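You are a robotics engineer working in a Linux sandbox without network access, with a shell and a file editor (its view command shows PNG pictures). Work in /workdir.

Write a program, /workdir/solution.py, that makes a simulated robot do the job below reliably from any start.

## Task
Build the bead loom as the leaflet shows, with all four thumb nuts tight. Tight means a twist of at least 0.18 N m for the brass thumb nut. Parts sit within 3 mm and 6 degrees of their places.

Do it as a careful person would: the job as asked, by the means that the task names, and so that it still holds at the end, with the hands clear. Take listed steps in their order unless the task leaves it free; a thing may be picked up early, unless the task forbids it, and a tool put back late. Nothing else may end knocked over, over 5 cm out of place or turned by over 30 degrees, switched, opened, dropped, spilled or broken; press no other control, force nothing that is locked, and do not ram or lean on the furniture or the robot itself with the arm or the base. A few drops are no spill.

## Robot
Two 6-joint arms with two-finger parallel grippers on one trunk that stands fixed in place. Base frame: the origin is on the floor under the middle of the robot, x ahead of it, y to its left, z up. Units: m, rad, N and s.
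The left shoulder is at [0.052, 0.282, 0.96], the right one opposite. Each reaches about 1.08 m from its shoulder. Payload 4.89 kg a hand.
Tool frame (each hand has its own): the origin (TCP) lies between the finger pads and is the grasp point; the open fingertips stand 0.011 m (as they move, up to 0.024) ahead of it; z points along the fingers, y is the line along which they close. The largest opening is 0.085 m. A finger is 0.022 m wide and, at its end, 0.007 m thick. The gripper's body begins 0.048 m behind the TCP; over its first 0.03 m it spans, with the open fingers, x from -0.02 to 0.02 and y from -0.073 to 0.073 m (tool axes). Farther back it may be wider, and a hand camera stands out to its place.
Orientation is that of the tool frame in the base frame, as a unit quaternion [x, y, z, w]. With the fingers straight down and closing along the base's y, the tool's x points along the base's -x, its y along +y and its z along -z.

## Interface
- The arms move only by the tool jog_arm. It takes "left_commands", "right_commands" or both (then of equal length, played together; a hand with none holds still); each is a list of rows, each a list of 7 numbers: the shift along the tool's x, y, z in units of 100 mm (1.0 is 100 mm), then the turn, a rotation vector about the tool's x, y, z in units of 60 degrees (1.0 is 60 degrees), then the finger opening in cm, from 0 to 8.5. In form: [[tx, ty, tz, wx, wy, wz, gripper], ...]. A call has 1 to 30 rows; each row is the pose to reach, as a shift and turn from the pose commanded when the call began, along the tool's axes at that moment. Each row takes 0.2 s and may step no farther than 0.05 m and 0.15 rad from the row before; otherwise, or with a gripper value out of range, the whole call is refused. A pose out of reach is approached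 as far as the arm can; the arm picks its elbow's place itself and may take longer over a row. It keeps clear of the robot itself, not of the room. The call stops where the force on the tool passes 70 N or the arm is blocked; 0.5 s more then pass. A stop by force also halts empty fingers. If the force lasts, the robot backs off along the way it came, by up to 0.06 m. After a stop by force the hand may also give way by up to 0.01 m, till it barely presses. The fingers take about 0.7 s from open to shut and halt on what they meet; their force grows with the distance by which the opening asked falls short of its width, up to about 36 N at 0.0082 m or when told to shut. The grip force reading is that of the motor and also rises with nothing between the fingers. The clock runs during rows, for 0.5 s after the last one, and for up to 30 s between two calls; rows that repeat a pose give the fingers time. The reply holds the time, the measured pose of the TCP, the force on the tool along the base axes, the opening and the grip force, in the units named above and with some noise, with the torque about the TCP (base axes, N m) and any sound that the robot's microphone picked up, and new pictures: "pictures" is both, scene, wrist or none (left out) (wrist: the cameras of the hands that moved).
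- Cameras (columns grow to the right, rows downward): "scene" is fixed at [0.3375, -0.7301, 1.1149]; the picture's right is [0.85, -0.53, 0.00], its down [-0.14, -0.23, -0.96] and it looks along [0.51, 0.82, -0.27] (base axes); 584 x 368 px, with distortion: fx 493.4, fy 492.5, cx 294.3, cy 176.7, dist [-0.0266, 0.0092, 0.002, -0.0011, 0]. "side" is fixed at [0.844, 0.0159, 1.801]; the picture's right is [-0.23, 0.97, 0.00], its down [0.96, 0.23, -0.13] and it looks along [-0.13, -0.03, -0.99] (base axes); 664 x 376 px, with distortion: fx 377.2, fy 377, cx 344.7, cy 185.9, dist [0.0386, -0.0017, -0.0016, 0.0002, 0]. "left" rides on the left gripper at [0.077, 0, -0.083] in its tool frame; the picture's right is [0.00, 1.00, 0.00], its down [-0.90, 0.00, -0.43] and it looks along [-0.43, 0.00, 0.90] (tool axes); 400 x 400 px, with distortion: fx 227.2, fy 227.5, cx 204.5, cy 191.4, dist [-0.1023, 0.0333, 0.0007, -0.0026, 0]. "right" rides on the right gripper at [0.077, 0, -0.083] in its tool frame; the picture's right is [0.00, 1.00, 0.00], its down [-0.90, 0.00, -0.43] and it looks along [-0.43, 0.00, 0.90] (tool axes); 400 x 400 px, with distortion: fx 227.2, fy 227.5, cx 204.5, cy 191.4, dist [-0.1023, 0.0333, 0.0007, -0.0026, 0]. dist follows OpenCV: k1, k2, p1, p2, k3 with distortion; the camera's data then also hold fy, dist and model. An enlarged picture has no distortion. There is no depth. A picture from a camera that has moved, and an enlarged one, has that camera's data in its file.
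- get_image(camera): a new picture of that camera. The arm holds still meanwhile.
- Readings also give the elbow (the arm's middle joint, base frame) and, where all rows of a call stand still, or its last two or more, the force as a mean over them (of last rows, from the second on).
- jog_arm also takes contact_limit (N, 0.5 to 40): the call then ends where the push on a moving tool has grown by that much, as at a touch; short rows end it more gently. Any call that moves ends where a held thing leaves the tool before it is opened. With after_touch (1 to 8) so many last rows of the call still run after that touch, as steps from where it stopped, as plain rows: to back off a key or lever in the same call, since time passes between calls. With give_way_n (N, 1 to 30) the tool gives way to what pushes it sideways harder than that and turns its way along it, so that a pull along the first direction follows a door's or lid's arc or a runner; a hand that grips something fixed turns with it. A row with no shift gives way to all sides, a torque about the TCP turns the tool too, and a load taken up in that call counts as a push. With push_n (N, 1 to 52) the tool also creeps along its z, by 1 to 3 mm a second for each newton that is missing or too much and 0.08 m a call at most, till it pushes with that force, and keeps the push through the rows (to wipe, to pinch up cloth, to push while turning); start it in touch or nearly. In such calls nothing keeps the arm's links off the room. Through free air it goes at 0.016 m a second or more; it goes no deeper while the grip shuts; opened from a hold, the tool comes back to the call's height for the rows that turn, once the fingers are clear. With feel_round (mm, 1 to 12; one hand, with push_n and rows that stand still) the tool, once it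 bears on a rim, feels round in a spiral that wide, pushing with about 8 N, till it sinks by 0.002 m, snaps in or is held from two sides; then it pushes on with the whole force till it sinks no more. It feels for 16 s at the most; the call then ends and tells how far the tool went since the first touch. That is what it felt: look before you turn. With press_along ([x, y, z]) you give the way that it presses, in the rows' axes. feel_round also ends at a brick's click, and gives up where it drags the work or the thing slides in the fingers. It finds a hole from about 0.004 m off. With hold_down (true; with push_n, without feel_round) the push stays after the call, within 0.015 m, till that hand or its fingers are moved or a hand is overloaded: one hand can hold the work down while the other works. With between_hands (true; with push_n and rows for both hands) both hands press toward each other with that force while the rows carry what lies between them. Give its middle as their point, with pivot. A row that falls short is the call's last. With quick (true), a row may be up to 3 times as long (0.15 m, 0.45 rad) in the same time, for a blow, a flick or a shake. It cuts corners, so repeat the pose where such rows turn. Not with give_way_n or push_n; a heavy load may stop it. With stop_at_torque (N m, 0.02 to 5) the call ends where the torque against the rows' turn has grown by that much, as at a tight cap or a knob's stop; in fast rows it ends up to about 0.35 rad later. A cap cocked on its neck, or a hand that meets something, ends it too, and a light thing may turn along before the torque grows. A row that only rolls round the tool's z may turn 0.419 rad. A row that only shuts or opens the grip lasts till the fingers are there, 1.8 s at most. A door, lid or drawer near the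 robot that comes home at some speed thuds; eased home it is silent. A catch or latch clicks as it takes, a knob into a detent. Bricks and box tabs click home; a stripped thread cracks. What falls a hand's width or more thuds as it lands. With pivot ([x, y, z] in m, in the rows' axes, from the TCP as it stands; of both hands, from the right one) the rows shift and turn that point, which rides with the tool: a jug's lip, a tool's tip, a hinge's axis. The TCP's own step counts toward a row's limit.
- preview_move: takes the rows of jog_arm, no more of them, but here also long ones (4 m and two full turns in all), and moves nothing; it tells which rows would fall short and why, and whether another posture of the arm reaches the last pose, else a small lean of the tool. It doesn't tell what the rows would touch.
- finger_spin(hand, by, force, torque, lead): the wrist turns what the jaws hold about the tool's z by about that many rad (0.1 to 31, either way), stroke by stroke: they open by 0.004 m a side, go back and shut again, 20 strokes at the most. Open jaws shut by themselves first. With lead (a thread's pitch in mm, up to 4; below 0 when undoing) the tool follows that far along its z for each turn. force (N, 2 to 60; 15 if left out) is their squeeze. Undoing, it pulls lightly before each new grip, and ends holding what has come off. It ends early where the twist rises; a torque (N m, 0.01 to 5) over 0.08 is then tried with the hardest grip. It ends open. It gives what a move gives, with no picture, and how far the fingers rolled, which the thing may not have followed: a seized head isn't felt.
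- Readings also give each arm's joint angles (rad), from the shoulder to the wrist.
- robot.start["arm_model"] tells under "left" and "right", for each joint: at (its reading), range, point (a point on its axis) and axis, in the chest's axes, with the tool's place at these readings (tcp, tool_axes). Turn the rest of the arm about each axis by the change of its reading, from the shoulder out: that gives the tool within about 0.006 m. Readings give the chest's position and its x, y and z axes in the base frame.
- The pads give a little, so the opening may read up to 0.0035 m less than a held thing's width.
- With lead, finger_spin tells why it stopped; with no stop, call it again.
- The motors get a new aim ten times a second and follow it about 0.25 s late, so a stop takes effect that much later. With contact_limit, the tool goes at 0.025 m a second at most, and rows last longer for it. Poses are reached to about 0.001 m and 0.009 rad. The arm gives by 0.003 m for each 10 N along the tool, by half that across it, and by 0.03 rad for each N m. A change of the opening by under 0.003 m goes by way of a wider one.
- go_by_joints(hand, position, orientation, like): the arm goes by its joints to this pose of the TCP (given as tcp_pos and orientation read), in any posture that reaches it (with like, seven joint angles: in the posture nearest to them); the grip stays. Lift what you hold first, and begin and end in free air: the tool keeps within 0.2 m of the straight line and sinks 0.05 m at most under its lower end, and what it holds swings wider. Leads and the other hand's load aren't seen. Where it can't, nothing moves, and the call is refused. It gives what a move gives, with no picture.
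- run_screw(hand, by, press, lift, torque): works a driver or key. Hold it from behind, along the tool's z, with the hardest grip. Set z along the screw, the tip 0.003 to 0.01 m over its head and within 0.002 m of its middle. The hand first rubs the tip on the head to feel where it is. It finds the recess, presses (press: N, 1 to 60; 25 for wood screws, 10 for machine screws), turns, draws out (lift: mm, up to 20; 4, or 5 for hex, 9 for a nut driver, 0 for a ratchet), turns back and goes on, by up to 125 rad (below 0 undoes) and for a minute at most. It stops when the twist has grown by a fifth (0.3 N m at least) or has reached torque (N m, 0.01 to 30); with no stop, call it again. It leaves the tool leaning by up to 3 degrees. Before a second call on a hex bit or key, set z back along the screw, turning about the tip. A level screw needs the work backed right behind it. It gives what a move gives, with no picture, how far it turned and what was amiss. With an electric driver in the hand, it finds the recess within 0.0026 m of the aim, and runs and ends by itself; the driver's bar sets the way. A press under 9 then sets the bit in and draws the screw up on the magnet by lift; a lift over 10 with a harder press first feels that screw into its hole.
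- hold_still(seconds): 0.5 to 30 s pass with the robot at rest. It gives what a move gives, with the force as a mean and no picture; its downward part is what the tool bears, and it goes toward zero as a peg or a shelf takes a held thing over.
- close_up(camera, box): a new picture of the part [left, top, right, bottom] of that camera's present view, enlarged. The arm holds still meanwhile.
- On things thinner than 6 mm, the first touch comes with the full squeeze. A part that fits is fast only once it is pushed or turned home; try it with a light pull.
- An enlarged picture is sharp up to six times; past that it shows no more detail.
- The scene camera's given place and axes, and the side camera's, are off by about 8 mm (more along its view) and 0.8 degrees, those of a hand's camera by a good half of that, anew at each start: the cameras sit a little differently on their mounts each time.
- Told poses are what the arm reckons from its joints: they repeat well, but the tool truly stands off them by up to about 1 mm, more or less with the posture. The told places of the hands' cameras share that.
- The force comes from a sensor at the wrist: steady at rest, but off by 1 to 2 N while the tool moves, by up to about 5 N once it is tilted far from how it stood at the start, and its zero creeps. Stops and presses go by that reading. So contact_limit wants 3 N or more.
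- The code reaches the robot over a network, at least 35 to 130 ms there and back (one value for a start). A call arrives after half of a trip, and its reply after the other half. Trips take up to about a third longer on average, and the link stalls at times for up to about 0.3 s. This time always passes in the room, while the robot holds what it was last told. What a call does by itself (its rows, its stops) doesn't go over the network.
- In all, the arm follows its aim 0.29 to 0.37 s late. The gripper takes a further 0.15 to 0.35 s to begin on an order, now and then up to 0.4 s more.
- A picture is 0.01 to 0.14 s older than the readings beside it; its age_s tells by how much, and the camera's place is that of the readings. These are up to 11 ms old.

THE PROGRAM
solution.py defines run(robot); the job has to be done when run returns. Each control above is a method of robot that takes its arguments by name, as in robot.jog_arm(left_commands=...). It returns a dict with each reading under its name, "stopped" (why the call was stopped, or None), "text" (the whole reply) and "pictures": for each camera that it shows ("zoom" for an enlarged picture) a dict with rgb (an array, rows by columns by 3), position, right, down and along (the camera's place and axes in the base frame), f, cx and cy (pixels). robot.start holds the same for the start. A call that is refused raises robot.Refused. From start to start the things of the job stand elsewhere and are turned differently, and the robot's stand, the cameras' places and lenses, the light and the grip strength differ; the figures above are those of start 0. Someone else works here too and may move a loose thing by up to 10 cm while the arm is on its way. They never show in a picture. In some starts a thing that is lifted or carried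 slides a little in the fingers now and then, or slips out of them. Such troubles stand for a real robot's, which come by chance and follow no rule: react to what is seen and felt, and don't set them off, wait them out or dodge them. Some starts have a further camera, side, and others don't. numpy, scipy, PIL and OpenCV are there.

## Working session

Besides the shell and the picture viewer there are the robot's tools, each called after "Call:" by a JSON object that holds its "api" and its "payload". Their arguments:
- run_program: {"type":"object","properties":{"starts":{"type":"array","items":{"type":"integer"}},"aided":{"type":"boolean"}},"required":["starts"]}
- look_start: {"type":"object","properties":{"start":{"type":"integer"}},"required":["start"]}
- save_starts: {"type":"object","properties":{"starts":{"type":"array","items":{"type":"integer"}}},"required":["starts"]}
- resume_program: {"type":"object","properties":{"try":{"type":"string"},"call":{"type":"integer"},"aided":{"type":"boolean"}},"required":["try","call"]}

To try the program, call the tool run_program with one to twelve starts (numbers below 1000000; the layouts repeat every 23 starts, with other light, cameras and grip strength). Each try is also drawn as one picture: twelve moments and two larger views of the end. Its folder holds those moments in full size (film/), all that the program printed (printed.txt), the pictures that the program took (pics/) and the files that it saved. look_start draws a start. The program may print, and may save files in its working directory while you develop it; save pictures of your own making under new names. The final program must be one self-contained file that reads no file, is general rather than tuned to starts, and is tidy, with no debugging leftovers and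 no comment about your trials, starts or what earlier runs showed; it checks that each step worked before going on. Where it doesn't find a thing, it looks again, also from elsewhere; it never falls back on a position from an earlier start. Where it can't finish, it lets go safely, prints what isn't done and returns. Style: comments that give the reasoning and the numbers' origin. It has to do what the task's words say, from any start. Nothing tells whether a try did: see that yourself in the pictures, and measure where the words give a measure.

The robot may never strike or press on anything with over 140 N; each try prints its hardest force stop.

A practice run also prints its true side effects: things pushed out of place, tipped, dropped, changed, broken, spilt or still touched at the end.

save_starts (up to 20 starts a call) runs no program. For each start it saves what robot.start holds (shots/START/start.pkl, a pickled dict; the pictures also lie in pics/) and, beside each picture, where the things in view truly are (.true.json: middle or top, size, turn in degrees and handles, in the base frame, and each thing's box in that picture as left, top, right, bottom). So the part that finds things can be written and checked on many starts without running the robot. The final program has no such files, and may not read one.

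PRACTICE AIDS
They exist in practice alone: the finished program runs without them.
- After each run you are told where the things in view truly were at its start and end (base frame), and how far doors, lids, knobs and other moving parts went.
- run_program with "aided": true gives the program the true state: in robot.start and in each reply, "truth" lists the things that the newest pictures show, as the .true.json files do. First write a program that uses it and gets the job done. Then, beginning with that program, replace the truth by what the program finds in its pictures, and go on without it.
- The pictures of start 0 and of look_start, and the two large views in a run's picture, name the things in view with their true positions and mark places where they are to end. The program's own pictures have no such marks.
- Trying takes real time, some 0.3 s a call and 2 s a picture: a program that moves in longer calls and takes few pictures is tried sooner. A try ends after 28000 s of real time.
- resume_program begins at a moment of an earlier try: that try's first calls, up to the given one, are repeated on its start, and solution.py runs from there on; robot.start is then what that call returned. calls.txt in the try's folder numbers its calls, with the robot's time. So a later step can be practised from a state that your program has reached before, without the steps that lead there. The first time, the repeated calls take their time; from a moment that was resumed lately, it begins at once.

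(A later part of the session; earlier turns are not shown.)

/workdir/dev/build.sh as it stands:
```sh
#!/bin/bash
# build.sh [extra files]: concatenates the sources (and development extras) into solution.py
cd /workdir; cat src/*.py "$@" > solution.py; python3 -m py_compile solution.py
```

```bash
cd /workdir; cat src/d_search.py
```

```text
# ---------------------------------------------------------------- finding things
class Plan:
    """A plan view: a grid about the origin of a level frame, filled in from pictures."""

    def __init__(self, frame, half_size, cell):
        self.frame, self.cell = frame, cell
        x, y = np.meshgrid(*(np.arange(-half, half + cell / 2, cell) for half in half_size))
        self.points = apply(frame, np.stack([x, y, 0 * x], axis=-1))

    def gather(self, views, pictures, masks, height):
        """The mean of what the pictures show this high above each cell."""
        total, count = 0, 0
        for view, picture, mask in zip(views, pictures, masks):
            pixels = view.project(self.points + np.multiply.outer(height, Z))
            total, count = total + view.sample(picture * mask, pixels), count + view.sample(mask, pixels)
        return total / np.maximum(count, 1)

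    def rectangles(self, image, size, halo, count, allowed=1):
        """Scores and frames of the rectangles that best fill with the image and have none around them."""
        half = np.array(size) / 2
        ticks = np.arange(-(reach := int(np.hypot(*(half + halo)) / self.cell)), reach + 1) * self.cell
        offsets = np.stack([*np.meshgrid(ticks, ticks), np.zeros((len(ticks),) * 2)], axis=-1)
        yaws = np.linspace(0, np.pi, 4 * int(0.4 * half[0] / self.cell) if size[0] > size[1] else 1, False)
        scores = []
        for yaw in yaws:
            outside = (np.abs(offsets @ turn(yaw * Z))[..., :2] - half).max(axis=2)
            inner, ring = np.clip(0.5 - outside / self.cell, 0, 1), (outside > self.cell / 2) & (outside < halo)
            kernel = np.float32(inner / inner.sum() - ring / ring.sum())
            scores.append(cv2.filter2D(image, -1, kernel, borderType=cv2.BORDER_REPLICATE))
        score, best = np.max(scores, axis=0) * allowed, np.argmax(scores, axis=0)
        found = []
        for _ in range(count):
            cell = np.unravel_index(score.argmax(), score.shape)
            frame = pose(self.points[cell], self.frame[:3, :3] @ turn(yaws[best[cell]] * Z))
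            found.append((score[cell], frame))
            score[(np.abs(apply(inverse(frame), self.points)[..., :2]) < half + halo).all(axis=2)] = 0
        return found


def find_board(views, heights):
    """The board, with its x pointing away from the robot, from the patch of felt; None if there is none."""
    plan, masks = Plan(shift(x=0.6), (0.7, 1.1), 0.01), [view.uncovered([]) for view in views]
    felt = [np.clip((view.blueness - np.percentile(view.blueness, 20) - 0.3) / 0.15, 0, 1) for view in views]
    options = []
    for height in heights:
        (score, frame), = plan.rectangles(plan.gather(views, felt, masks, height), (0.703, 0.314), 0.04, 1)
        options.append((score, shift(z=height) @ frame @ spin(Z, np.pi / 2)))
    score, frame = max(options, key=lambda option: option[0])
    board = Thing(BOARD, frame if frame[:2, 0] @ frame[:2, 3] > 0 else frame @ spin(Z, np.pi))
    board.support = score
    return board if score > 0.15 else None


# How a part can lie: its roll about its length, the outline and the height of its top, and the height of
# its origin (mm; for rails and bars between lying in the rack and lying on the felt).
STANCES = {
    BASE: [(0, (280, 114), PLATE, 0)],
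    SIDE: [(0, (260, 16), 48, 25), (np.pi / 2, (260, 50), 16, 8)],
    DISH: [(0, (110, 56), 12, 9)],
    RAIL: [(0, (260, 16), 14, 9), (np.pi / 2, (260, 10), 14, 8)],
    ROLLER: [(0, (92, 17), 17, 14)],
    COIL: [(0, (60, 13), 17, 14)],
    NUT: [(0, (23, 23), 11, 7)],
}
RACKED = {RAIL: 12 * MM, ROLLER: 16 * MM, COIL: 16 * MM}  # height of the middle when in the rack
FREE = np.array([8 * MM, 8 * MM, 8 * MM, 0.2, 0.2, 0.1])
LEVEL = FREE * [1, 1, 0, 0, 0, 1]
CELL = 4 * MM
LEANS = {NUT: (0.35, 0.7, 1.05), DISH: (0.2,)}  # tilts to try for what may lean on the board's edge


def tidy_axes(shape, axes):
    """Of the orientations that look alike, the one with z most nearly up and, for a nut, x level."""
    if shape in (ROLLER, COIL):
        across = unit(np.cross(Z, axes[:, 0]))
        return np.column_stack([axes[:, 0], across, np.cross(axes[:, 0], across)])
    if shape in (RAIL, DISH) and axes[2, 2] < 0:  # the dish is too flat to turn over in a short fall
        return axes @ turn(np.pi * X)
    if shape is NUT and abs(axes[2, 2]) < 0.9999:
        across = unit(np.cross(Z, axes[:, 2]))
        return np.column_stack([across, np.cross(axes[:, 2], across), axes[:, 2]])
    return axes


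def levelled(axes):
    """The nearest orientation in which a part lies on one of its long faces."""
    return turn_between(max((*axes.T[1:], *-axes.T[1:]), key=lambda axis: axis[2]), Z) @ axes


def tumbles(shape, axes):
    """Orientations about 30 degrees apart that a fallen part may have, given only where its length points."""
    rolls = np.arange(12) * np.pi / 6
    if shape is NUT:
        return [turn(yaw * Z) @ turn(roll * X) for roll in rolls[:7]
                for yaw in np.linspace(0, 2 * np.pi, 1 + int(10 * np.sin(roll)), False)]
    level = tidy_axes(ROLLER, axes)
    return [level @ turn(roll * X) for roll in rolls[:{ROLLER: 1, COIL: 1, RAIL: 6, DISH: 6}.get(shape)]]


class Bench:
    """The board and what is fixed about it."""

    def __init__(self, frame):
        self.frame = frame
        self.board, self.border, self.racks, self.table = (Thing(s, frame) for s in (BOARD, BORDER, RACKS, TABLE))
        self.leaflet = Thing(LEAFLET, frame @ shift(0.18, 0, TABLE.high[2]) @ spin(Y, np.radians(30)))
        self.grounds = [self.board, self.racks, self.table]
        self.fixed = [*self.grounds, self.leaflet]

    def ground(self, points):
        """Height of what lies under points: the felt, or the table 10 mm lower."""
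        inside = (np.abs(apply(inverse(self.frame), points)[..., :2]) < BOARD.high[:2]).all(axis=-1)
        return self.frame[2, 3] + np.where(inside, 0.0, TABLE.high[2])

    def on_table(self, points):
        """The table ends 45 mm before the board and 215 mm beside it; the leaflet stands 20 mm behind it."""
        x, y, _ = np.moveaxis(apply(inverse(self.frame), points), -1, 0)
        return (x > -0.21) & ((x < 0.175) | (np.abs(y) > 0.3)) & (np.abs(y) < 0.54)

    def rest(self, shape, frame):
        """The frame raised or lowered until the part stands on the felt, the table or its rack."""
        skin = apply(frame, shape.skin)
        lowest = skin[skin[:, 2] < skin[:, 2].min() + MM].mean(axis=0)
        frame = shift(z=self.ground(lowest) - skin[:, 2].min() + max(shape.low[2], 0)) @ frame
        if shape in RACKED and self.racks.distance(apply(frame, shape.skin)).min() < -MM:
            frame[2, 3] = self.frame[2, 3] + RACKED[shape]
        return frame

    def settle(self, shape, frame, others):
        """The nearly level pose in which a part rests on pegs, racks or other parts: its middle as low as can be."""
        arms = apply(frame, shape.skin * [1, 0.8, 1]) - frame[:3, 3]  # what barely overlaps a peg slides off it
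        floor = np.max([thing.top(frame[:3, 3] + arms) for thing in (*self.grounds, *others)], axis=0)
        planes = np.column_stack([np.ones(len(arms)), arms[:, :2]])
        height, *slope = linprog((1, 0, 0), -planes, arms[:, 2] - floor, bounds=[(0, 2), (-0.6, 0.6), (-0.6, 0.6)]).x
        axes = turn_between(Z, np.array([-slope[0], -slope[1], 1])) @ frame[:3, :3]
        return pose((*frame[:2, 3], height), tidy_axes(shape, axes))

    def refine(self, thing, views, others, fallen=False):
        """The best fit near a guess: resting level, unless a tilted or raised pose suits the pictures better.

        A part that has `fallen` is tried every way up.
        """
        shape = thing.shape
        probes = apply(thing.frame, np.outer((-0.7, 0, 0.7), shape.high[0] * X))
        views = [view for view in views if view.shows(probes, []).any()]
        if not views:
            return Thing(shape, thing.frame)

        def attempt(frame, freedom, reaches):
            trial = Thing(shape, frame)
            fit(trial, views, freedom, reaches, [self.board, *others])
            return Thing(shape, pose(trial.position, tidy_axes(shape, trial.frame[:3, :3])), trial.support)

        def sight(trial):
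            return unit(np.mean([unit(view.eye - trial.position) for view in views], axis=0))

        def rested(trial, freedom):
            """Slide it along the line of sight, which a single picture fixes least, to its resting height."""
            rise = self.rest(shape, trial.frame)[2, 3] - trial.position[2]
            return attempt(pose(sight(trial) * rise / sight(trial)[2]) @ trial.frame, freedom, (2, 1.2, 0.8))

        def lying(position, axes):
            trial = rested(attempt(self.rest(shape, pose(position, axes)), LEVEL, (7, 2)), LEVEL)
            if trial.room([self.board]) < -1.5 * MM:
                trial.support *= 0.7  # there is no room for it to lie flat beside the board
            return trial

        def aloft(trial):
            """Nothing that it could lie on is lower than the 6 mm pegs."""
            return trial.position[2] - self.rest(shape, trial.frame)[2, 3] > 5.5 * MM

        def landed(trial):
            """Slide it away along the line of sight until it lies on something."""
            skin = apply(trial.frame, shape.skin)
            way = -0.02 * sight(trial)
            free = min(other.hit(skin, skin + way).min() for other in (*self.grounds, *others))
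            return attempt(pose(free * way) @ trial.frame, FREE * [1, 1, 0.03, 1, 1, 1], (2, 1.2, 0.8))

        def grounded(trial):
            """Fit its tilt and the resting height that goes with it in turn; a slight tilt counts as none."""
            for _ in range(3):
                level = levelled(trial.frame[:3, :3])
                if gap(pose(axes=level), pose(axes=trial.frame[:3, :3]))[1] < (0.17 if shape is NUT else 0.08):
                    return lying(trial.position, level)
                trial = rested(trial, FREE * [1, 1, 0.03, 1, 1, 1])
            return trial

        axes = levelled(thing.frame[:3, :3])
        if shape is NUT and abs(thing.frame[2, 2]) > 0.25:  # it stays on its rim only within 15 degrees
            axes = turn(np.pi * X * (thing.frame[2, 2] < 0))
        best = flat = lying(thing.position, axes)
        ground = self.ground(apply(flat.frame, shape.corners + 3 * MM * np.sign(shape.corners)))
        if np.ptp(ground) == 0 and flat.room([self.racks, *others]) > 3 * MM and not fallen:
            return flat  # it has nothing to lean on
        starts = [thing.frame, self.settle(shape, flat.frame, others)]
        for angle, way in itertools.product(LEANS.get(shape, ()) if flat.support < 0.75 else (), (X, Y, -X, -Y)):
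            axes = tidy_axes(shape, turn(angle * self.frame[:3, :3] @ way) @ flat.frame[:3, :3])
            starts.append(self.rest(shape, pose(flat.position, axes)))
        if fallen:
            starts += [pose(thing.position, axes) for axes in tumbles(shape, thing.frame[:3, :3])]
        for frame in starts:
            trial = attempt(frame, FREE, (5 if fallen else 3, 3, 2, 1, 0.8))
            if aloft(trial):
                trial = landed(trial)
            if not aloft(trial):
                trial = grounded(trial)
            if trial.support > max(best.support, flat.support + 0.06):
                best = trial
        return best

    def guesses(self, shape, count, views, others):
        """Scores and rough poses of the patches on the board or the table that have a part's colour and outline."""
        plan = Plan(self.frame, (0.3, 0.56), 3 * MM)
        allowed = self.on_table(plan.points)
        border = self.border.distance(plan.points.reshape(-1, 3)).reshape(allowed.shape) < 0
        materials = ("wood", "dark", "teal") if shape is BASE else (shape.material,)  # the base may carry parts
        pictures = [sum(view.materials[name] for name in materials) for view in views]
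        masks = [view.uncovered(others) for view in views]
        floor, guesses = self.ground(plan.points) - self.frame[2, 3], []
        for roll, size, top, height in STANCES[shape]:
            image = plan.gather(views, pictures, masks, floor + top * MM) * ~(border & (shape.material == "wood"))
            for score, frame in plan.rectangles(image, np.array(size) * MM, 12 * MM, count, allowed):
                frame[2, 3] = self.ground(frame[:3, 3]) + height * MM
                guesses += [(score, Thing(shape, frame @ spin(X, angle))) for angle in sorted({roll, -roll})]
        return guesses

    def search(self, shape, count, views, others):
        """Up to `count` parts of one shape, besides the other things, on the board or the table round it."""
        rated = []
        for score, guess in self.guesses(shape, count + 2, views, others):
            if score > 0.2:
                thing = self.refine(guess, views, others)
                rated.append((thing.support * np.sqrt(score * stands_out(thing, views, others)), thing))
        found = []
        for rating, thing in sorted(rated, key=lambda pair: -pair[0]):
            if rating > 0.2 and thing.overlap(others + found) < 0.1:
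                found.append(thing)
        return found[:count]

    def evidence(self, shape, views, others):
        """A grid of 4 mm over the table, from -1 to 1: how far the pictures agree that a part fills each cell."""
        corner, counts = self.frame @ shift(-0.22, -0.56, -0.012), (108, 281, 42)
        cells = apply(corner, CELL * np.moveaxis(np.indices(counts), 0, -1).reshape(counts[0], -1, 3))
        known, total, count = [*self.fixed, self.border, *others], 0, 1
        for view in views:
            pixels = view.project(cells)
            depth, gain = (view.sample(image, pixels) for image in view.surprise(shape.material, known))
            total, count = total + gain * (np.linalg.norm(cells - view.eye, axis=-1) < depth), count + (depth > 0)
        return corner, (total / count).reshape(counts)

    def rummage(self, shape, views, others):
        """A part in any pose, as after a fall onto the loom or other parts; None if the pictures show none.

        Many random poses climb the evidence, and the best few are then fitted to the edges.
        """
        corner, grid = self.evidence(shape, views, others)
        rng, climbers = np.random.default_rng(0), 500
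        points, _, outward = np.hstack([shape.edges_from(eye) for eye in rng.normal(size=(12, 3))])
        tinted = outward.any(axis=1) & (np.abs(points[:, 0]) < (30 * MM if shape is COIL else 1))  # its pins are wood
        probes = rng.permutation((points - MM * outward)[tinted])[:80] / CELL
        sway = 1 / np.hypot(shape.high[[1, 0, 0]], shape.high[[2, 2, 1]])  # turns that move its outline alike

        def score(middles, turns):
            cells = middles[:, None] + probes @ turns.as_matrix().transpose(0, 2, 1)
            return map_coordinates(grid, np.moveaxis(cells, -1, 0), order=1).mean(axis=1)

        seeds = rng.choice(np.argsort(-grid, axis=None)[:1500], climbers)
        middles = np.column_stack(np.unravel_index(seeds, grid.shape)).astype(float)
        turns = Rotation.from_euler("xyz", rng.uniform(-1, 1, (climbers, 3)) * [np.pi, 0.6, np.pi])
        scores = score(middles, turns)
        for size in np.geomspace(0.3 * shape.high[0] + 4 * MM, 0.5 * MM, 300):
            steps = rng.normal(0, size, (climbers, 6)) * (rng.random((climbers, 6)) < 0.4)
            moved = middles + turns.apply(steps[:, :3]) / CELL
            turned = turns * Rotation.from_rotvec(steps[:, 3:] * sway)
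            better = (gained := score(moved, turned)) > scores
            middles[better], turns[better], scores[better] = moved[better], turned[better], gained[better]
        guesses, rated = [], []
        for index in np.argsort(-scores)[:(scores > max(0.1, 0.7 * scores.max())).sum()]:
            guess = Thing(shape, corner @ pose(middles[index] * CELL, turns[index].as_matrix()))
            skin = apply(guess.frame, shape.skin)
            if len(guesses) < 4 and all(other.distance(skin).max() > 12 * MM for other in guesses):
                guesses.append(guess)
                thing = self.refine(guess, views, others, fallen=True)
                if thing.overlap(others) < 0.5:  # it may lie on another part, but not be one of them
                    rated.append((thing.support * np.sqrt(scores[index]), thing))
        rating, thing = max(rated, key=lambda pair: pair[0], default=(0, None))
        return thing if rating > 0.25 else None


def wrong_way_round(nut, view):
    """Whether a close picture of a nut shows its other face than the one that it was fitted with.

    The outline is the same. But on the plain face, the brightness changes by at most a tenth from 5 to 10 mm
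    off the axis; the wall of the boss makes a step of 0.7 or more there, if it is seen at a slant.
    """
    facing = unit(view.eye - nut.position) @ nut.frame[:3, 2]
    angles, radii = np.linspace(0, 2 * np.pi, 24, False)[:, None, None], np.arange(5, 10.1, 0.5)[:, None]
    points = (radii * (np.cos(angles) * X + np.sin(angles) * Y) + (7 if facing > 0 else -3) * Z) * MM
    light = view.sample(np.ascontiguousarray(view.colours[..., 2]), view.project(apply(nut.frame, points)))
    step = np.median(np.abs(light[:, 2:] - light[:, :-2]).max(axis=1))
    return step > 0.25 if facing > 0.5 else step < 0.15 and -0.95 < facing < -0.5


def stands_out(thing, views, others):
    """By how much the part's material is likelier just inside its outline than just outside."""
    values = [np.zeros((2, 5))]
    for view in views:
        points, _, outward = thing.shape.edges_from(apply(inverse(thing.frame), view.eye))
        world = apply(thing.frame, points)
        seen = outward.any(axis=1) & view.shows(world, [thing, *view.hands, *others])
        if seen.any():
            step = outward[seen] @ thing.frame[:3, :3].T
            pixels = view.project(np.stack([world[seen] - 3 * MM * step, world[seen] + 4 * MM * step]))
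            materials = ("steel", "wood") if thing.shape is COIL else (thing.shape.material,)
            values.append(view.sample(sum(view.materials[name] for name in materials), pixels))
    return max(0.0, np.hstack(values).mean(axis=1) @ (1, -0.5))
```

```bash
cd /workdir; dev/build.sh; awk 'length>120' solution.py | wc -l; grep -nE "open\(|pickle|truth|import " solution.py; python3 -m pyflakes solution.py 2>&1 | head; cp solution.py dev/solution_042.py; rm -rf dev/src_042; cp -r src dev/src_042
```

```text
0
10:import copy
11:import itertools
12:from collections import Counter, namedtuple
13:from functools import cached_property, lru_cache
15:import cv2
16:import numpy as np
17:from scipy.ndimage import map_coordinates
18:from scipy.optimize import linprog
19:from scipy.spatial import cKDTree
20:from scipy.spatial.transform import Rotation
python3.13: No module named pyflakes
```

Call:
{"api": "run_program", "payload": {"starts": [922,925,927,929,930,932,933,935,936,937,939,942]}}

```text
start 922: the program ran to its end; ended at 780 s after 345 calls; force stops 0; side effects: none; picture: runs/042_start922/film.png
truly, at the start (base frame, m): bead loom base middle [0.672, 0.566, 0.792], turned -45.0 degrees; teal bead dish middle [0.52, 0.52, 0.759], turned -45.0 degrees; notched loom side middle [0.491, 0.654, 0.775], turned 45.0 degrees; loom cap rail middle [0.76, 0.385, 0.762], turned 45.0 degrees; warp roller middle [0.46, 0.791, 0.766], turned -45.0 degrees; coil bar middle [0.895, 0.356, 0.766], turned -45.0 degrees; notched loom side middle [0.387, 0.659, 0.775], turned 45.0 degrees; loom cap rail middle [0.795, 0.35, 0.762], turned 45.0 degrees; warp roller middle [0.365, 0.696, 0.766], turned -45.0 degrees; coil bar middle [0.8,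 0.261, 0.766], turned -45.0 degrees; brass thumb nut middle [0.669, 0.355, 0.757], turned -149.0 degrees; brass thumb nut middle [0.573, 0.296, 0.747], turned 41.0 degrees; brass thumb nut middle [0.467, 0.409, 0.747], turned 28.0 degrees; brass thumb nut middle [0.799, 0.195, 0.757], turned 78.0 degrees; blue bead board middle [0.626, 0.52, 0.753], turned -45.0 degrees
truly, at the end (base frame, m): bead loom base middle [0.672, 0.565, 0.792], turned -45.0 degrees; teal bead dish middle [0.671, 0.565, 0.776], turned -45.0 degrees; notched loom side middle [0.644, 0.536, 0.792], turned -45.0 degrees; loom cap rail middle [0.7, 0.593, 0.821], turned -45.0 degrees; warp roller middle [0.593, 0.644, 0.791], turned -45.0 degrees; coil bar middle [0.616, 0.621, 0.811], turned -45.0 degrees; notched loom side middle [0.7, 0.593, 0.792], turned -45.0 degrees; loom cap rail middle [0.644, 0.536, 0.821], turned -45.0 degrees; warp roller middle [0.752, 0.486, 0.791], turned -45.0 degrees; coil bar middle [0.729, 0.508, 0.811], turned -45.0 degrees; brass thumb nut middle [0.665, 0.628, 0.833], turned 34.0 degrees; brass thumb nut middle [0.679, 0.501, 0.833], turned 171.0 degrees; brass thumb nut middle [0.736, 0.557, 0.833], turned -173.0 degrees; brass thumb nut middle [0.608, 0.572, 0.833], turned -104.0 degrees; blue bead board middle [0.626, 0.52, 0.753], turned -45.0 degrees
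Trouble: the left arm was stopped (stopped in row 8 (left hand): the held thing left the tool; the commanded pose is now the measured one).
The loom is built and all four nuts are tight.

start 925: the program ran to its end; ended at 945 s after 444 calls; force stops 0; side effects: none; picture: runs/042_start925/film.png
truly, at the start (base frame, m): bead loom base middle [0.925, -0.025, 0.792], turned -90.0 degrees; teal bead dish middle [0.678, -0.109, 0.755], turned -88.0 degrees; notched loom side middle [0.86, 0.165, 0.775], turned 0.0 degrees; loom cap rail middle [0.86, -0.215, 0.762], turned 0.0 degrees; warp roller middle [0.935, 0.284, 0.766], turned -90.0 degrees; coil bar middle [0.935, -0.331, 0.766], turned -90.0 degrees; notched loom side middle [0.913, 0.386, 0.748], turned 173.0 degrees; loom cap rail middle [0.86, -0.265, 0.762], turned 0.0 degrees; warp roller middle [0.8, 0.284, 0.766], turned -90.0 degrees; coil bar middle [0.8, -0.331, 0.766], turned -90.0 degrees; brass thumb nut middle [0.739, -0.371, 0.757], turned 146.0 degrees; brass thumb nut middle [0.818, -0.096, 0.757], turned 141.0 degrees; brass thumb nut middle [0.685, 0.134, 0.749], turned -81.0 degrees; brass thumb nut middle [0.837, -0.039, 0.757], turned -26.0 degrees; blue bead board middle [0.86, -0.025, 0.753], turned -90.0 degrees
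truly, at the end (base frame, m): bead loom base middle [0.805, -0.015, 0.792], turned -90.0 degrees; teal bead dish middle [0.805, -0.015, 0.776], turned -90.0 degrees; notched loom side middle [0.845, -0.015, 0.792], turned -90.0 degrees; loom cap rail middle [0.765, -0.015, 0.821], turned 90.0 degrees; warp roller middle [0.807, -0.127, 0.791], turned -90.0 degrees; coil bar middle [0.804, 0.065, 0.811], turned -90.0 degrees; notched loom side middle [0.765, -0.015, 0.792], turned 90.0 degrees; loom cap rail middle [0.844, -0.015, 0.821], turned 90.0 degrees; warp roller middle [0.805, 0.097, 0.791], turned -90.0 degrees; coil bar middle [0.806, -0.095, 0.811], turned -90.0 degrees; brass thumb nut middle [0.765, 0.035, 0.833], turned -52.0 degrees; brass thumb nut middle [0.845, -0.064, 0.833], turned 37.0 degrees; brass thumb nut middle [0.765, -0.065, 0.833], turned 40.0 degrees; brass thumb nut middle [0.845, 0.036, 0.833], turned 108.0 degrees
The loom is built and all four nuts are tight.

start 927: the program ran to its end; ended at 849 s after 363 calls; force stops 0; side effects: none; picture: runs/042_start927/film.png
truly, at the start (base frame, m): bead loom base middle [0.925, 0.025, 0.792], turned -90.0 degrees; teal bead dish middle [0.791, 0.117, 0.759], turned 151.0 degrees; notched loom side middle [0.86, 0.215, 0.775], turned 0.0 degrees; loom cap rail middle [0.86, -0.165, 0.762], turned 0.0 degrees; warp roller middle [0.935, 0.334, 0.766], turned -90.0 degrees; coil bar middle [0.935, -0.281, 0.766], turned -90.0 degrees; notched loom side middle [0.86, 0.27, 0.775], turned 0.0 degrees; loom cap rail middle [0.86, -0.215, 0.762], turned 0.0 degrees; warp roller middle [0.8, 0.334, 0.766], turned -90.0 degrees; coil bar middle [0.8, -0.281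, 0.766], turned -90.0 degrees; brass thumb nut middle [0.688, 0.11, 0.752], turned 64.0 degrees; brass thumb nut middle [0.733, 0.038, 0.757], turned -80.0 degrees; brass thumb nut middle [0.687, -0.223, 0.752], turned -98.0 degrees; brass thumb nut middle [0.68, 0.19, 0.747], turned 92.0 degrees
truly, at the end (base frame, m): bead loom base middle [0.814, 0.001, 0.792], turned -92.0 degrees; teal bead dish middle [0.815, 0.001, 0.776], turned 88.0 degrees; notched loom side middle [0.774, 0.002, 0.792], turned -91.0 degrees; loom cap rail middle [0.774, 0.002, 0.821], turned 88.0 degrees; warp roller middle [0.811, -0.112, 0.791], turned -91.0 degrees; coil bar middle [0.817, 0.08, 0.811], turned -92.0 degrees; notched loom side middle [0.855, 0.0, 0.792], turned -92.0 degrees; loom cap rail middle [0.854, -0.001, 0.821], turned 89.0 degrees; warp roller middle [0.818, 0.113, 0.791], turned -92.0 degrees; coil bar middle [0.812, -0.079, 0.811], turned -91.0 degrees; brass thumb nut middle [0.776, 0.052, 0.833], turned 166.0 degrees; brass thumb nut middle [0.856, 0.049, 0.833], turned 49.0 degrees; brass thumb nut middle [0.773, -0.048, 0.833], turned 82.0 degrees; brass thumb nut middle [0.853, -0.05, 0.833], turned -111.0 degrees
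The loom is built and all four nuts are tight.

start 929: the program ran to its end; ended at 878 s after 376 calls; force stops 0; side effects: none; picture: runs/042_start929/film.png
truly, at the start (base frame, m): bead loom base middle [0.925, 0.075, 0.792], turned -90.0 degrees; teal bead dish middle [0.734, 0.177, 0.759], turned 35.0 degrees; notched loom side middle [0.86, 0.265, 0.775], turned 0.0 degrees; loom cap rail middle [0.86, -0.115, 0.762], turned 0.0 degrees; warp roller middle [0.935, 0.384, 0.766], turned -90.0 degrees; coil bar middle [0.935, -0.231, 0.766], turned -90.0 degrees; notched loom side middle [0.781, 0.466, 0.748], turned -180.0 degrees; loom cap rail middle [0.86, -0.165, 0.762], turned 0.0 degrees; warp roller middle [0.8, 0.384, 0.766], turned -90.0 degrees; coil bar middle [0.8, -0.231, 0.766], turned -90.0 degrees; brass thumb nut middle [0.874, 0.339, 0.757], turned 111.0 degrees; brass thumb nut middle [0.686, -0.093, 0.751], turned -98.0 degrees; brass thumb nut middle [0.701, -0.25, 0.757], turned -162.0 degrees; brass thumb nut middle [0.707, -0.004, 0.757], turned -115.0 degrees; blue bead board middle [0.86, 0.075, 0.753], turned -90.0 degrees
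truly, at the end (base frame, m): bead loom base middle [0.773, 0.066, 0.792], turned -91.0 degrees; teal bead dish middle [0.773, 0.066, 0.776], turned -91.0 degrees; notched loom side middle [0.813, 0.065, 0.792], turned -91.0 degrees; loom cap rail middle [0.734, 0.066, 0.821], turned 89.0 degrees; warp roller middle [0.772, -0.047, 0.791], turned -91.0 degrees; coil bar middle [0.772, -0.014, 0.811], turned -91.0 degrees; notched loom side middle [0.734, 0.067, 0.792], turned 89.0 degrees; loom cap rail middle [0.814, 0.064, 0.821], turned 89.0 degrees; warp roller middle [0.776, 0.178, 0.791], turned -91.0 degrees; coil bar middle [0.776, 0.146, 0.811], turned -91.0 degrees; brass thumb nut middle [0.814, 0.115, 0.833], turned -129.0 degrees; brass thumb nut middle [0.734, 0.117, 0.833], turned 77.0 degrees; brass thumb nut middle [0.733, 0.017, 0.833], turned 3.0 degrees; brass thumb nut middle [0.813, 0.015, 0.833], turned 50.0 degrees
The loom is built and all four nuts are tight.

start 930: the program ran to its end; ended at 1368 s after 629 calls; force stops 0; side effects: none; picture: runs/042_start930/film.png
truly, at the start (base frame, m): bead loom base middle [0.925, -0.025, 0.792], turned -90.0 degrees; teal bead dish middle [0.816, 0.068, 0.759], turned -76.0 degrees; notched loom side middle [0.86, 0.165, 0.775], turned 0.0 degrees; loom cap rail middle [0.86, -0.215, 0.762], turned 0.0 degrees; warp roller middle [0.935, 0.284, 0.766], turned -90.0 degrees; coil bar middle [0.935, -0.331, 0.766], turned -90.0 degrees; notched loom side middle [0.86, 0.22, 0.775], turned 0.0 degrees; loom cap rail middle [0.86, -0.265, 0.762], turned 0.0 degrees; warp roller middle [0.8, 0.284, 0.766], turned -90.0 degrees; coil bar middle [0.8, -0.331, 0.766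], turned -90.0 degrees; brass thumb nut middle [0.686, -0.256, 0.75], turned 158.0 degrees; brass thumb nut middle [0.722, -0.084, 0.757], turned -114.0 degrees; brass thumb nut middle [0.756, -0.366, 0.757], turned -98.0 degrees; brass thumb nut middle [0.823, -0.028, 0.757], turned -177.0 degrees
truly, at the end (base frame, m): bead loom base middle [0.802, -0.006, 0.792], turned -91.0 degrees; teal bead dish middle [0.802, -0.005, 0.776], turned -91.0 degrees; notched loom side middle [0.762, -0.006, 0.792], turned -90.0 degrees; loom cap rail middle [0.762, -0.006, 0.821], turned 89.0 degrees; warp roller middle [0.803, 0.106, 0.791], turned -90.0 degrees; coil bar middle [0.801, -0.085, 0.811], turned -90.0 degrees; notched loom side middle [0.841, -0.006, 0.792], turned -90.0 degrees; loom cap rail middle [0.841, -0.006, 0.821], turned 89.0 degrees; warp roller middle [0.801, -0.118, 0.791], turned -90.0 degrees; coil bar middle [0.802, 0.073, 0.811], turned -90.0 degrees; brass thumb nut middle [0.761, -0.055, 0.833], turned -29.0 degrees; brass thumb nut middle [0.842, 0.044, 0.833], turned 12.0 degrees; brass thumb nut middle [0.762, 0.045, 0.833], turned 97.0 degrees; brass thumb nut middle [0.841, -0.056, 0.833], turned -55.0 degrees
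Trouble: the dish is not where it was expected.
Trouble: the fingers touched something on their way to the nut.
Trouble: the fingers touched something on their way to the nut.
Trouble: the fingers touched something on their way to the nut.
Trouble: the fingers touched something on their way to the nut.
Trouble: the right arm was stopped (stopped in row 7 (right hand): the held thing left the tool; the commanded pose is now the measured one).
Trouble: the nut does not sit on its stud's tip.
The loom is built and all four nuts are tight.

start 932: the program ran to its end; ended at 1012 s after 463 calls; force stops 0; side effects: none; picture: runs/042_start932/film.png
truly, at the start (base frame, m): bead loom base middle [0.925, 0.025, 0.792], turned -90.0 degrees; teal bead dish middle [0.806, 0.038, 0.759], turned -67.0 degrees; notched loom side middle [0.86, 0.215, 0.775], turned 0.0 degrees; loom cap rail middle [0.86, -0.165, 0.762], turned 0.0 degrees; warp roller middle [0.935, 0.334, 0.766], turned -90.0 degrees; coil bar middle [0.935, -0.281, 0.766], turned -90.0 degrees; notched loom side middle [0.945, 0.425, 0.748], turned 179.0 degrees; loom cap rail middle [0.86, -0.215, 0.762], turned 0.0 degrees; warp roller middle [0.8, 0.334, 0.766], turned -90.0 degrees; coil bar middle [0.8, -0.281, 0.766], turned -90.0 degrees; brass thumb nut middle [0.682, -0.247, 0.749], turned 83.0 degrees; brass thumb nut middle [0.836, -0.088, 0.757], turned -27.0 degrees; brass thumb nut middle [0.678, 0.028, 0.747], turned -176.0 degrees; brass thumb nut middle [0.686, 0.187, 0.751], turned -117.0 degrees; blue bead board middle [0.86, 0.025, 0.753], turned -90.0 degrees
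truly, at the end (base frame, m): bead loom base middle [0.806, 0.016, 0.792], turned -91.0 degrees; teal bead dish middle [0.807, 0.016, 0.776], turned -91.0 degrees; notched loom side middle [0.847, 0.015, 0.792], turned -91.0 degrees; loom cap rail middle [0.767, 0.017, 0.821], turned 89.0 degrees; warp roller middle [0.806, -0.096, 0.791], turned -90.0 degrees; coil bar middle [0.808, 0.095, 0.811], turned -91.0 degrees; notched loom side middle [0.767, 0.017, 0.792], turned 89.0 degrees; loom cap rail middle [0.846, 0.015, 0.821], turned 89.0 degrees; warp roller middle [0.809, 0.128, 0.791], turned -91.0 degrees; coil bar middle [0.806, -0.064, 0.811], turned -91.0 degrees; brass thumb nut middle [0.682, -0.247, 0.747], turned 81.0 degrees; brass thumb nut middle [0.846, -0.034, 0.833], turned 113.0 degrees; brass thumb nut middle [0.847, 0.066, 0.833], turned -53.0 degrees; brass thumb nut middle [0.766, -0.034, 0.833], turned -23.0 degrees; blue bead board middle [0.86, 0.025, 0.753], turned -90.0 degrees
Trouble: the left arm was stopped (stopped in row 9 (left hand): the held thing left the tool; the commanded pose is now the measured one).
Trouble: the nut has tilted in the fingers.
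Trouble: the left arm did not arrive.
Trouble: the left arm did not arrive.
Trouble: the left arm did not arrive.
Trouble: the left arm did not arrive.
Trouble: the left arm did not arrive.
Trouble: the left arm did not arrive.
Trouble: the left arm did not arrive.
Trouble: the left arm did not arrive.
Trouble: the left arm did not arrive.
Trouble: the left arm did not arrive.
Trouble: the left arm did not arrive.
Trouble: the left arm did not arrive.
Trouble: the left arm did not arrive.
Trouble: the left arm did not arrive.
Trouble: the left arm did not arrive.
Trouble: the left arm did not arrive.
Trouble: the left arm did not arrive.
Trouble: the left arm did not arrive.
Trouble: the left arm did not arrive.
Trouble: the left arm did not arrive.
Trouble: the left arm did not arrive.
Trouble: the left arm did not arrive.
Trouble: the left arm did not arrive.
Trouble: the left arm did not arrive.
Trouble: the left arm did not arrive.
Trouble: the left arm did not arrive.
Not done: nut not fitted.

start 933: the program ran to its end; ended at 886 s after 381 calls; force stops 0; side effects: none; picture: runs/042_start933/film.png
truly, at the start (base frame, m): bead loom base middle [0.906, 0.138, 0.792], turned 92.0 degrees; teal bead dish middle [0.785, 0.2, 0.759], turned -90.0 degrees; notched loom side middle [0.698, 0.353, 0.775], turned 96.0 degrees; loom cap rail middle [0.86, -0.065, 0.762], turned 0.0 degrees; warp roller middle [0.935, 0.434, 0.766], turned -90.0 degrees; coil bar middle [0.935, -0.181, 0.766], turned -90.0 degrees; notched loom side middle [0.98, 0.515, 0.748], turned 174.0 degrees; loom cap rail middle [0.86, -0.115, 0.762], turned 0.0 degrees; warp roller middle [0.8, 0.434, 0.766], turned -90.0 degrees; coil bar middle [0.8,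 -0.181, 0.766], turned -90.0 degrees; brass thumb nut middle [0.707, 0.032, 0.757], turned 159.0 degrees; brass thumb nut middle [0.938, -0.253, 0.747], turned 164.0 degrees; brass thumb nut middle [0.771, 0.317, 0.757], turned 96.0 degrees; brass thumb nut middle [0.754, 0.091, 0.757], turned -126.0 degrees
truly, at the end (base frame, m): bead loom base middle [0.754, 0.102, 0.792], turned 90.0 degrees; teal bead dish middle [0.754, 0.101, 0.776], turned -90.0 degrees; notched loom side middle [0.794, 0.102, 0.792], turned 90.0 degrees; loom cap rail middle [0.714, 0.103, 0.821], turned 90.0 degrees; warp roller middle [0.755, -0.01, 0.791], turned -90.0 degrees; coil bar middle [0.755, 0.182, 0.811], turned -90.0 degrees; notched loom side middle [0.714, 0.101, 0.792], turned 90.0 degrees; loom cap rail middle [0.793, 0.102, 0.821], turned 90.0 degrees; warp roller middle [0.754, 0.213, 0.791], turned -90.0 degrees; coil bar middle [0.754, 0.022, 0.811], turned -90.0 degrees; brass thumb nut middle [0.794, 0.052, 0.833], turned -48.0 degrees; brass thumb nut middle [0.714, 0.152, 0.833], turned -111.0 degrees; brass thumb nut middle [0.794, 0.152, 0.833], turned -138.0 degrees; brass thumb nut middle [0.714, 0.052, 0.833], turned 7.0 degrees
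The loom is built and all four nuts are tight.

start 935: the program ran to its end; ended at 1165 s after 484 calls; force stops 0; side effects: none; picture: runs/042_start935/film.png
truly, at the start (base frame, m): bead loom base middle [0.875, -0.025, 0.792], turned -90.0 degrees; teal bead dish middle [0.735, 0.05, 0.759], turned -90.0 degrees; notched loom side middle [0.81, 0.165, 0.775], turned 0.0 degrees; loom cap rail middle [0.81, -0.215, 0.762], turned 0.0 degrees; warp roller middle [0.885, 0.284, 0.766], turned -90.0 degrees; coil bar middle [0.885, -0.331, 0.766], turned -90.0 degrees; notched loom side middle [0.931, 0.368, 0.765], turned -17.0 degrees; loom cap rail middle [0.81, -0.265, 0.762], turned 0.0 degrees; warp roller middle [0.75, 0.284, 0.766], turned -90.0 degrees; coil bar middle [0.75, -0.331, 0.766], turned -90.0 degrees; brass thumb nut middle [0.691, -0.14, 0.757], turned -14.0 degrees; brass thumb nut middle [0.637, -0.261, 0.751], turned 84.0 degrees; brass thumb nut middle [0.662, 0.075, 0.757], turned -173.0 degrees; brass thumb nut middle [0.617, 0.036, 0.747], turned 121.0 degrees; blue bead board middle [0.81, -0.025, 0.753], turned -90.0 degrees
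truly, at the end (base frame, m): bead loom base middle [0.803, -0.02, 0.792], turned -91.0 degrees; teal bead dish middle [0.803, -0.019, 0.776], turned -90.0 degrees; notched loom side middle [0.843, -0.021, 0.792], turned -91.0 degrees; loom cap rail middle [0.763, -0.02, 0.821], turned 89.0 degrees; warp roller middle [0.805, 0.092, 0.791], turned -91.0 degrees; coil bar middle [0.804, 0.06, 0.811], turned -91.0 degrees; notched loom side middle [0.763, -0.019, 0.792], turned -91.0 degrees; loom cap rail middle [0.842, -0.021, 0.821], turned 89.0 degrees; warp roller middle [0.802, -0.132, 0.791], turned -91.0 degrees; coil bar middle [0.802, -0.1, 0.811], turned -91.0 degrees; brass thumb nut middle [0.762, -0.07, 0.833], turned -110.0 degrees; brass thumb nut middle [0.763, 0.03, 0.833], turned -124.0 degrees; brass thumb nut middle [0.842, -0.071, 0.833], turned -48.0 degrees; brass thumb nut middle [0.843, 0.029, 0.833], turned -95.0 degrees
Trouble: the left arm was stopped (stopped in row 17 (left hand): the held thing left the tool; the commanded pose is now the measured one).
Trouble: no nut was found that can be taken.
The loom is built and all four nuts are tight.

start 936: the program ran to its end; ended at 910 s after 405 calls; force stops 0; side effects: none; picture: runs/042_start936/film.png
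truly, at the start (base frame, m): bead loom base middle [0.875, -0.025, 0.792], turned -90.0 degrees; teal bead dish middle [0.656, -0.131, 0.759], turned 69.0 degrees; notched loom side middle [0.81, 0.165, 0.775], turned 0.0 degrees; loom cap rail middle [0.81, -0.215, 0.762], turned 0.0 degrees; warp roller middle [0.885, 0.284, 0.766], turned -90.0 degrees; coil bar middle [0.885, -0.331, 0.766], turned -90.0 degrees; notched loom side middle [0.757, 0.355, 0.765], turned 179.0 degrees; loom cap rail middle [0.81, -0.265, 0.762], turned 0.0 degrees; warp roller middle [0.75, 0.284, 0.766], turned -90.0 degrees; coil bar middle [0.75, -0.331, 0.766], turned -90.0 degrees; brass thumb nut middle [0.756, -0.107, 0.757], turned -3.0 degrees; brass thumb nut middle [0.625, -0.029, 0.747], turned 21.0 degrees; brass thumb nut middle [0.653, -0.32, 0.757], turned 53.0 degrees; brass thumb nut middle [0.632, 0.02, 0.749], turned 67.0 degrees; blue bead board middle [0.81, -0.025, 0.753], turned -90.0 degrees
truly, at the end (base frame, m): bead loom base middle [0.805, -0.02, 0.792], turned -91.0 degrees; teal bead dish middle [0.804, -0.021, 0.776], turned 89.0 degrees; notched loom side middle [0.764, -0.019, 0.792], turned -91.0 degrees; loom cap rail middle [0.764, -0.02, 0.821], turned 89.0 degrees; warp roller middle [0.803, -0.131, 0.791], turned -91.0 degrees; coil bar middle [0.805, 0.06, 0.811], turned -91.0 degrees; notched loom side middle [0.844, -0.02, 0.792], turned 89.0 degrees; loom cap rail middle [0.844, -0.021, 0.821], turned 89.0 degrees; warp roller middle [0.806, 0.092, 0.791], turned -91.0 degrees; coil bar middle [0.804, -0.099, 0.811], turned -91.0 degrees; brass thumb nut middle [0.845, 0.029, 0.833], turned 133.0 degrees; brass thumb nut middle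 [0.844, -0.071, 0.833], turned 170.0 degrees; brass thumb nut middle [0.765, 0.031, 0.833], turned -139.0 degrees; brass thumb nut middle [0.764, -0.069, 0.833], turned -163.0 degrees
Trouble: the nut has tilted in the fingers.
The loom is built and all four nuts are tight.

start 937: the program ran to its end; ended at 859 s after 391 calls; force stops 0; side effects: none; picture: runs/042_start937/film.png
truly, at the start (base frame, m): bead loom base middle [0.875, 0.075, 0.792], turned -90.0 degrees; teal bead dish middle [0.699, 0.455, 0.755], turned -172.0 degrees; notched loom side middle [0.81, 0.265, 0.775], turned 0.0 degrees; loom cap rail middle [0.81, -0.115, 0.762], turned 0.0 degrees; warp roller middle [0.885, 0.384, 0.766], turned -90.0 degrees; coil bar middle [0.885, -0.231, 0.766], turned -90.0 degrees; notched loom side middle [0.81, 0.32, 0.775], turned 0.0 degrees; loom cap rail middle [0.81, -0.165, 0.762], turned 0.0 degrees; warp roller middle [0.75, 0.384, 0.766], turned -90.0 degrees; coil bar middle [0.75, -0.231, 0.766], turned -90.0 degrees; brass thumb nut middle [0.736, 0.229, 0.757], turned 17.0 degrees; brass thumb nut middle [0.767, -0.3, 0.747], turned -22.0 degrees; brass thumb nut middle [0.79, 0.156, 0.757], turned -2.0 degrees; brass thumb nut middle [0.637, 0.285, 0.751], turned 156.0 degrees
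truly, at the end (base frame, m): bead loom base middle [0.785, 0.053, 0.792], turned -90.0 degrees; teal bead dish middle [0.786, 0.054, 0.776], turned 91.0 degrees; notched loom side middle [0.825, 0.053, 0.792], turned -90.0 degrees; loom cap rail middle [0.745, 0.053, 0.821], turned 90.0 degrees; warp roller middle [0.786, -0.059, 0.791], turned -90.0 degrees; coil bar middle [0.786, -0.027, 0.811], turned -89.0 degrees; notched loom side middle [0.745, 0.053, 0.792], turned -90.0 degrees; loom cap rail middle [0.825, 0.053, 0.821], turned 91.0 degrees; warp roller middle [0.785, 0.165, 0.791], turned -90.0 degrees; coil bar middle [0.785, 0.133, 0.811], turned -90.0 degrees; brass thumb nut middle [0.824, 0.103, 0.833], turned 179.0 degrees; brass thumb nut middle [0.745, 0.003, 0.833], turned -133.0 degrees; brass thumb nut middle [0.825, 0.003, 0.833], turned 125.0 degrees; brass thumb nut middle [0.744, 0.103, 0.833], turned -72.0 degrees
Trouble: the nut has tilted in the fingers.
The loom is built and all four nuts are tight.

start 939: the program ran to its end; ended at 874 s after 421 calls; force stops 0; side effects: none; picture: runs/042_start939/film.png
truly, at the start (base frame, m): bead loom base middle [0.875, -0.025, 0.792], turned -90.0 degrees; teal bead dish middle [0.725, -0.003, 0.759], turned -178.0 degrees; notched loom side middle [0.81, 0.165, 0.775], turned 0.0 degrees; loom cap rail middle [0.81, -0.215, 0.762], turned 0.0 degrees; warp roller middle [0.885, 0.284, 0.766], turned -90.0 degrees; coil bar middle [0.885, -0.331, 0.766], turned -90.0 degrees; notched loom side middle [0.81, 0.22, 0.775], turned 0.0 degrees; loom cap rail middle [0.81, -0.265, 0.762], turned 0.0 degrees; warp roller middle [0.75, 0.284, 0.766], turned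 -90.0 degrees; coil bar middle [0.75, -0.331, 0.766], turned -90.0 degrees; brass thumb nut middle [0.62, 0.037, 0.747], turned -107.0 degrees; brass thumb nut middle [0.623, -0.216, 0.747], turned -45.0 degrees; brass thumb nut middle [0.715, -0.399, 0.747], turned 140.0 degrees; brass thumb nut middle [0.789, 0.092, 0.757], turned -73.0 degrees; blue bead board middle [0.81, -0.025, 0.753], turned -90.0 degrees
truly, at the end (base frame, m): bead loom base middle [0.804, -0.016, 0.792], turned -90.0 degrees; teal bead dish middle [0.805, -0.016, 0.776], turned 91.0 degrees; notched loom side middle [0.764, -0.016, 0.792], turned -90.0 degrees; loom cap rail middle [0.764, -0.016, 0.821], turned 90.0 degrees; warp roller middle [0.804, 0.097, 0.791], turned -90.0 degrees; coil bar middle [0.804, 0.065, 0.811], turned -90.0 degrees; notched loom side middle [0.844, -0.015, 0.792], turned -90.0 degrees; loom cap rail middle [0.844, -0.016, 0.821], turned 91.0 degrees; warp roller middle [0.805, -0.127, 0.791], turned -90.0 degrees; coil bar middle [0.805, -0.095, 0.811], turned -90.0 degrees; brass thumb nut middle [0.764, 0.034, 0.833], turned 24.0 degrees; brass thumb nut middle [0.844, -0.066, 0.833], turned 104.0 degrees; brass thumb nut middle [0.701, -0.273, 0.757], turned 108.0 degrees; brass thumb nut middle [0.844, 0.034, 0.833], turned -59.0 degrees; blue bead board middle [0.81, -0.025, 0.753], turned -90.0 degrees
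Trouble: the right arm was stopped (stopped in row 8 (right hand): the held thing left the tool; the commanded pose is now the measured one).
Trouble: the right arm was stopped (stopped in row 18 (right hand): the held thing left the tool; the commanded pose is now the measured one).
Trouble: the left arm did not arrive.
Trouble: the left arm did not arrive.
Trouble: the left arm did not arrive.
Trouble: the left arm did not arrive.
Trouble: the left arm did not arrive.
Trouble: the left arm did not arrive.
Trouble: the left arm did not arrive.
Trouble: the left arm did not arrive.
Trouble: the left arm did not arrive.
Trouble: the left arm did not arrive.
Trouble: the left arm did not arrive.
Trouble: the left arm did not arrive.
Trouble: the left arm did not arrive.
Trouble: the left arm did not arrive.
Trouble: the left arm did not arrive.
Trouble: the left arm did not arrive.
Trouble: the left arm did not arrive.
Trouble: the left arm did not arrive.
Trouble: the left arm did not arrive.
Trouble: the left arm did not arrive.
Trouble: the left arm did not arrive.
Trouble: the left arm did not arrive.
Trouble: the left arm did not arrive.
Not done: nut not fitted.

start 942: the program ran to its end; ended at 861 s after 366 calls; force stops 0; side effects: none; picture: runs/042_start942/film.png
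truly, at the start (base frame, m): bead loom base middle [0.925, -0.025, 0.792], turned -90.0 degrees; teal bead dish middle [0.767, 0.003, 0.759], turned 1.0 degrees; notched loom side middle [0.86, 0.165, 0.775], turned 0.0 degrees; loom cap rail middle [0.86, -0.215, 0.762], turned 0.0 degrees; warp roller middle [0.935, 0.284, 0.766], turned -90.0 degrees; coil bar middle [0.935, -0.331, 0.766], turned -90.0 degrees; notched loom side middle [0.945, 0.377, 0.765], turned -2.0 degrees; loom cap rail middle [0.86, -0.265, 0.762], turned 0.0 degrees; warp roller middle [0.8, 0.284, 0.766], turned -90.0 degrees; coil bar middle [0.8, -0.331, 0.766], turned -90.0 degrees; brass thumb nut middle [0.679, -0.154, 0.747], turned 96.0 degrees; brass thumb nut middle [0.752, -0.402, 0.747], turned -10.0 degrees; brass thumb nut middle [0.687, 0.173, 0.751], turned -23.0 degrees; brass thumb nut middle [0.687, -0.318, 0.751], turned -116.0 degrees
truly, at the end (base frame, m): bead loom base middle [0.804, -0.021, 0.792], turned -89.0 degrees; teal bead dish middle [0.804, -0.021, 0.776], turned -89.0 degrees; notched loom side middle [0.764, -0.021, 0.792], turned -90.0 degrees; loom cap rail middle [0.764, -0.021, 0.821], turned 90.0 degrees; warp roller middle [0.805, -0.132, 0.791], turned -89.0 degrees; coil bar middle [0.803, 0.059, 0.811], turned -89.0 degrees; notched loom side middle [0.844, -0.02, 0.792], turned -90.0 degrees; loom cap rail middle [0.844, -0.021, 0.821], turned 90.0 degrees; warp roller middle [0.803, 0.091, 0.791], turned -90.0 degrees; coil bar middle [0.805, -0.1, 0.811], turned -90.0 degrees; brass thumb nut middle [0.843, 0.03, 0.833], turned -140.0 degrees; brass thumb nut middle [0.844, -0.07, 0.833], turned -127.0 degrees; brass thumb nut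 middle [0.764, -0.071, 0.833], turned 83.0 degrees; brass thumb nut middle [0.763, 0.029, 0.833], turned 33.0 degrees
The loom is built and all four nuts are tight.
```

```bash
cd /workdir; for r in 932 939; do echo == $r; tail -75 runs/042_start$r/calls.txt | cut -c1-160 | head -60; ls runs/042_start$r runs/042_start$r/film; ls runs/042_start$r/pics | tail -8; done
```

```text
== 932
389 865.6 s jog_arm
390 873.1 s jog_arm
391 876.3 s jog_arm
392 880.7 s jog_arm
393 885.0 s jog_arm
394 889.4 s jog_arm
395 893.5 s jog_arm
396 897.9 s jog_arm
397 902.4 s jog_arm
398 906.6 s jog_arm
399 910.9 s jog_arm
400 915.0 s jog_arm
401 919.6 s jog_arm
402 923.9 s jog_arm
403 927.3 s jog_arm
404 931.1 s jog_arm
405 932.7 s jog_arm
406 933.9 s jog_arm
407 935.0 s jog_arm
408 936.1 s jog_arm
409 937.3 s jog_arm
410 938.4 s jog_arm
411 939.6 s jog_arm
412 940.7 s jog_arm
413 941.9 s jog_arm
414 943.0 s jog_arm
415 944.1 s jog_arm
416 945.3 s jog_arm
417 946.4 s jog_arm
418 947.6 s jog_arm
419 948.7 s jog_arm
420 949.9 s jog_arm
421 951.0 s jog_arm
422 952.1 s jog_arm
423 953.3 s jog_arm
424 954.4 s jog_arm
425 955.6 s jog_arm
426 956.9 s jog_arm
427 958.0 s jog_arm
428 958.1 s get_image
429 959.5 s jog_arm
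430 963.5 s jog_arm
431 966.3 s jog_arm
432 967.5 s jog_arm
433 972.9 s jog_arm
434 976.7 s jog_arm
435 976.8 s close_up
436 981.0 s jog_arm
437 987.8 s jog_arm
438 988.7 s jog_arm
439 989.7 s jog_arm
440 990.6 s jog_arm
441 991.6 s jog_arm
442 992.5 s jog_arm
443 993.5 s jog_arm
444 994.4 s jog_arm
445 995.4 s jog_arm
446 996.3 s jog_arm
447 997.2 s jog_arm
448 998.2 s jog_arm
runs/042_start932:
calls.txt
film
film.png
pics
printed.txt
solution.py

runs/042_start932/film:
00_0s.png
01_36s.png
02_90s.png
03_131s.png
04_168s.png
05_260s.png
06_323s.png
07_447s.png
08_558s.png
09_768s.png
10_911s.png
11_1012s.png
434_left.json
434_left.png
435_zoom.json
435_zoom.png
477_left.json
477_left.png
485_zoom.json
485_zoom.png
== 939
347 753.7 s jog_arm
348 753.8 s get_image
349 755.7 s jog_arm
350 755.7 s get_image
351 758.6 s jog_arm
352 758.7 s get_image
353 762.2 s jog_arm
354 764.7 s jog_arm
355 764.8 s get_image
356 767.5 s jog_arm
357 767.5 s get_image
358 770.2 s jog_arm
359 770.3 s get_image
360 772.2 s jog_arm
361 772.3 s get_image
362 775.2 s jog_arm
363 775.2 s get_image
364 785.5 s jog_arm
365 785.5 s close_up
366 786.7 s jog_arm
367 788.2 s jog_arm
368 789.7 s jog_arm
369 791.0 s jog_arm
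370 795.1 s jog_arm
371 795.9 s jog_arm
372 797.0 s jog_arm
373 799.7 s jog_arm
374 802.2 s jog_arm
375 802.3 s get_image
376 805.0 s jog_arm
377 805.1 s get_image
378 807.8 s jog_arm
379 807.8 s get_image
380 809.7 s jog_arm
381 809.8 s get_image
382 812.7 s jog_arm
383 812.7 s get_image
384 816.4 s jog_arm
385 818.9 s jog_arm
386 819.0 s get_image
387 821.6 s jog_arm
388 821.7 s get_image
389 824.4 s jog_arm
390 824.5 s get_image
391 826.4 s jog_arm
392 826.4 s get_image
393 829.3 s jog_arm
394 829.4 s get_image
395 843.2 s jog_arm
396 843.2 s close_up
397 846.9 s jog_arm
398 853.2 s jog_arm
399 854.1 s jog_arm
400 855.0 s jog_arm
401 855.9 s jog_arm
402 856.7 s jog_arm
403 857.6 s jog_arm
404 858.5 s jog_arm
405 859.4 s jog_arm
406 860.3 s jog_arm
runs/042_start939:
calls.txt
film
film.png
pics
printed.txt
solution.py

runs/042_start939/film:
00_0s.png
01_26s.png
02_92s.png
03_120s.png
04_154s.png
05_214s.png
06_269s.png
07_379s.png
08_473s.png
09_586s.png
10_805s.png
11_874s.png
438_right.json
438_right.png
440_right.json
440_right.png
442_right.json
442_right.png
444_zoom.json
444_zoom.png
```

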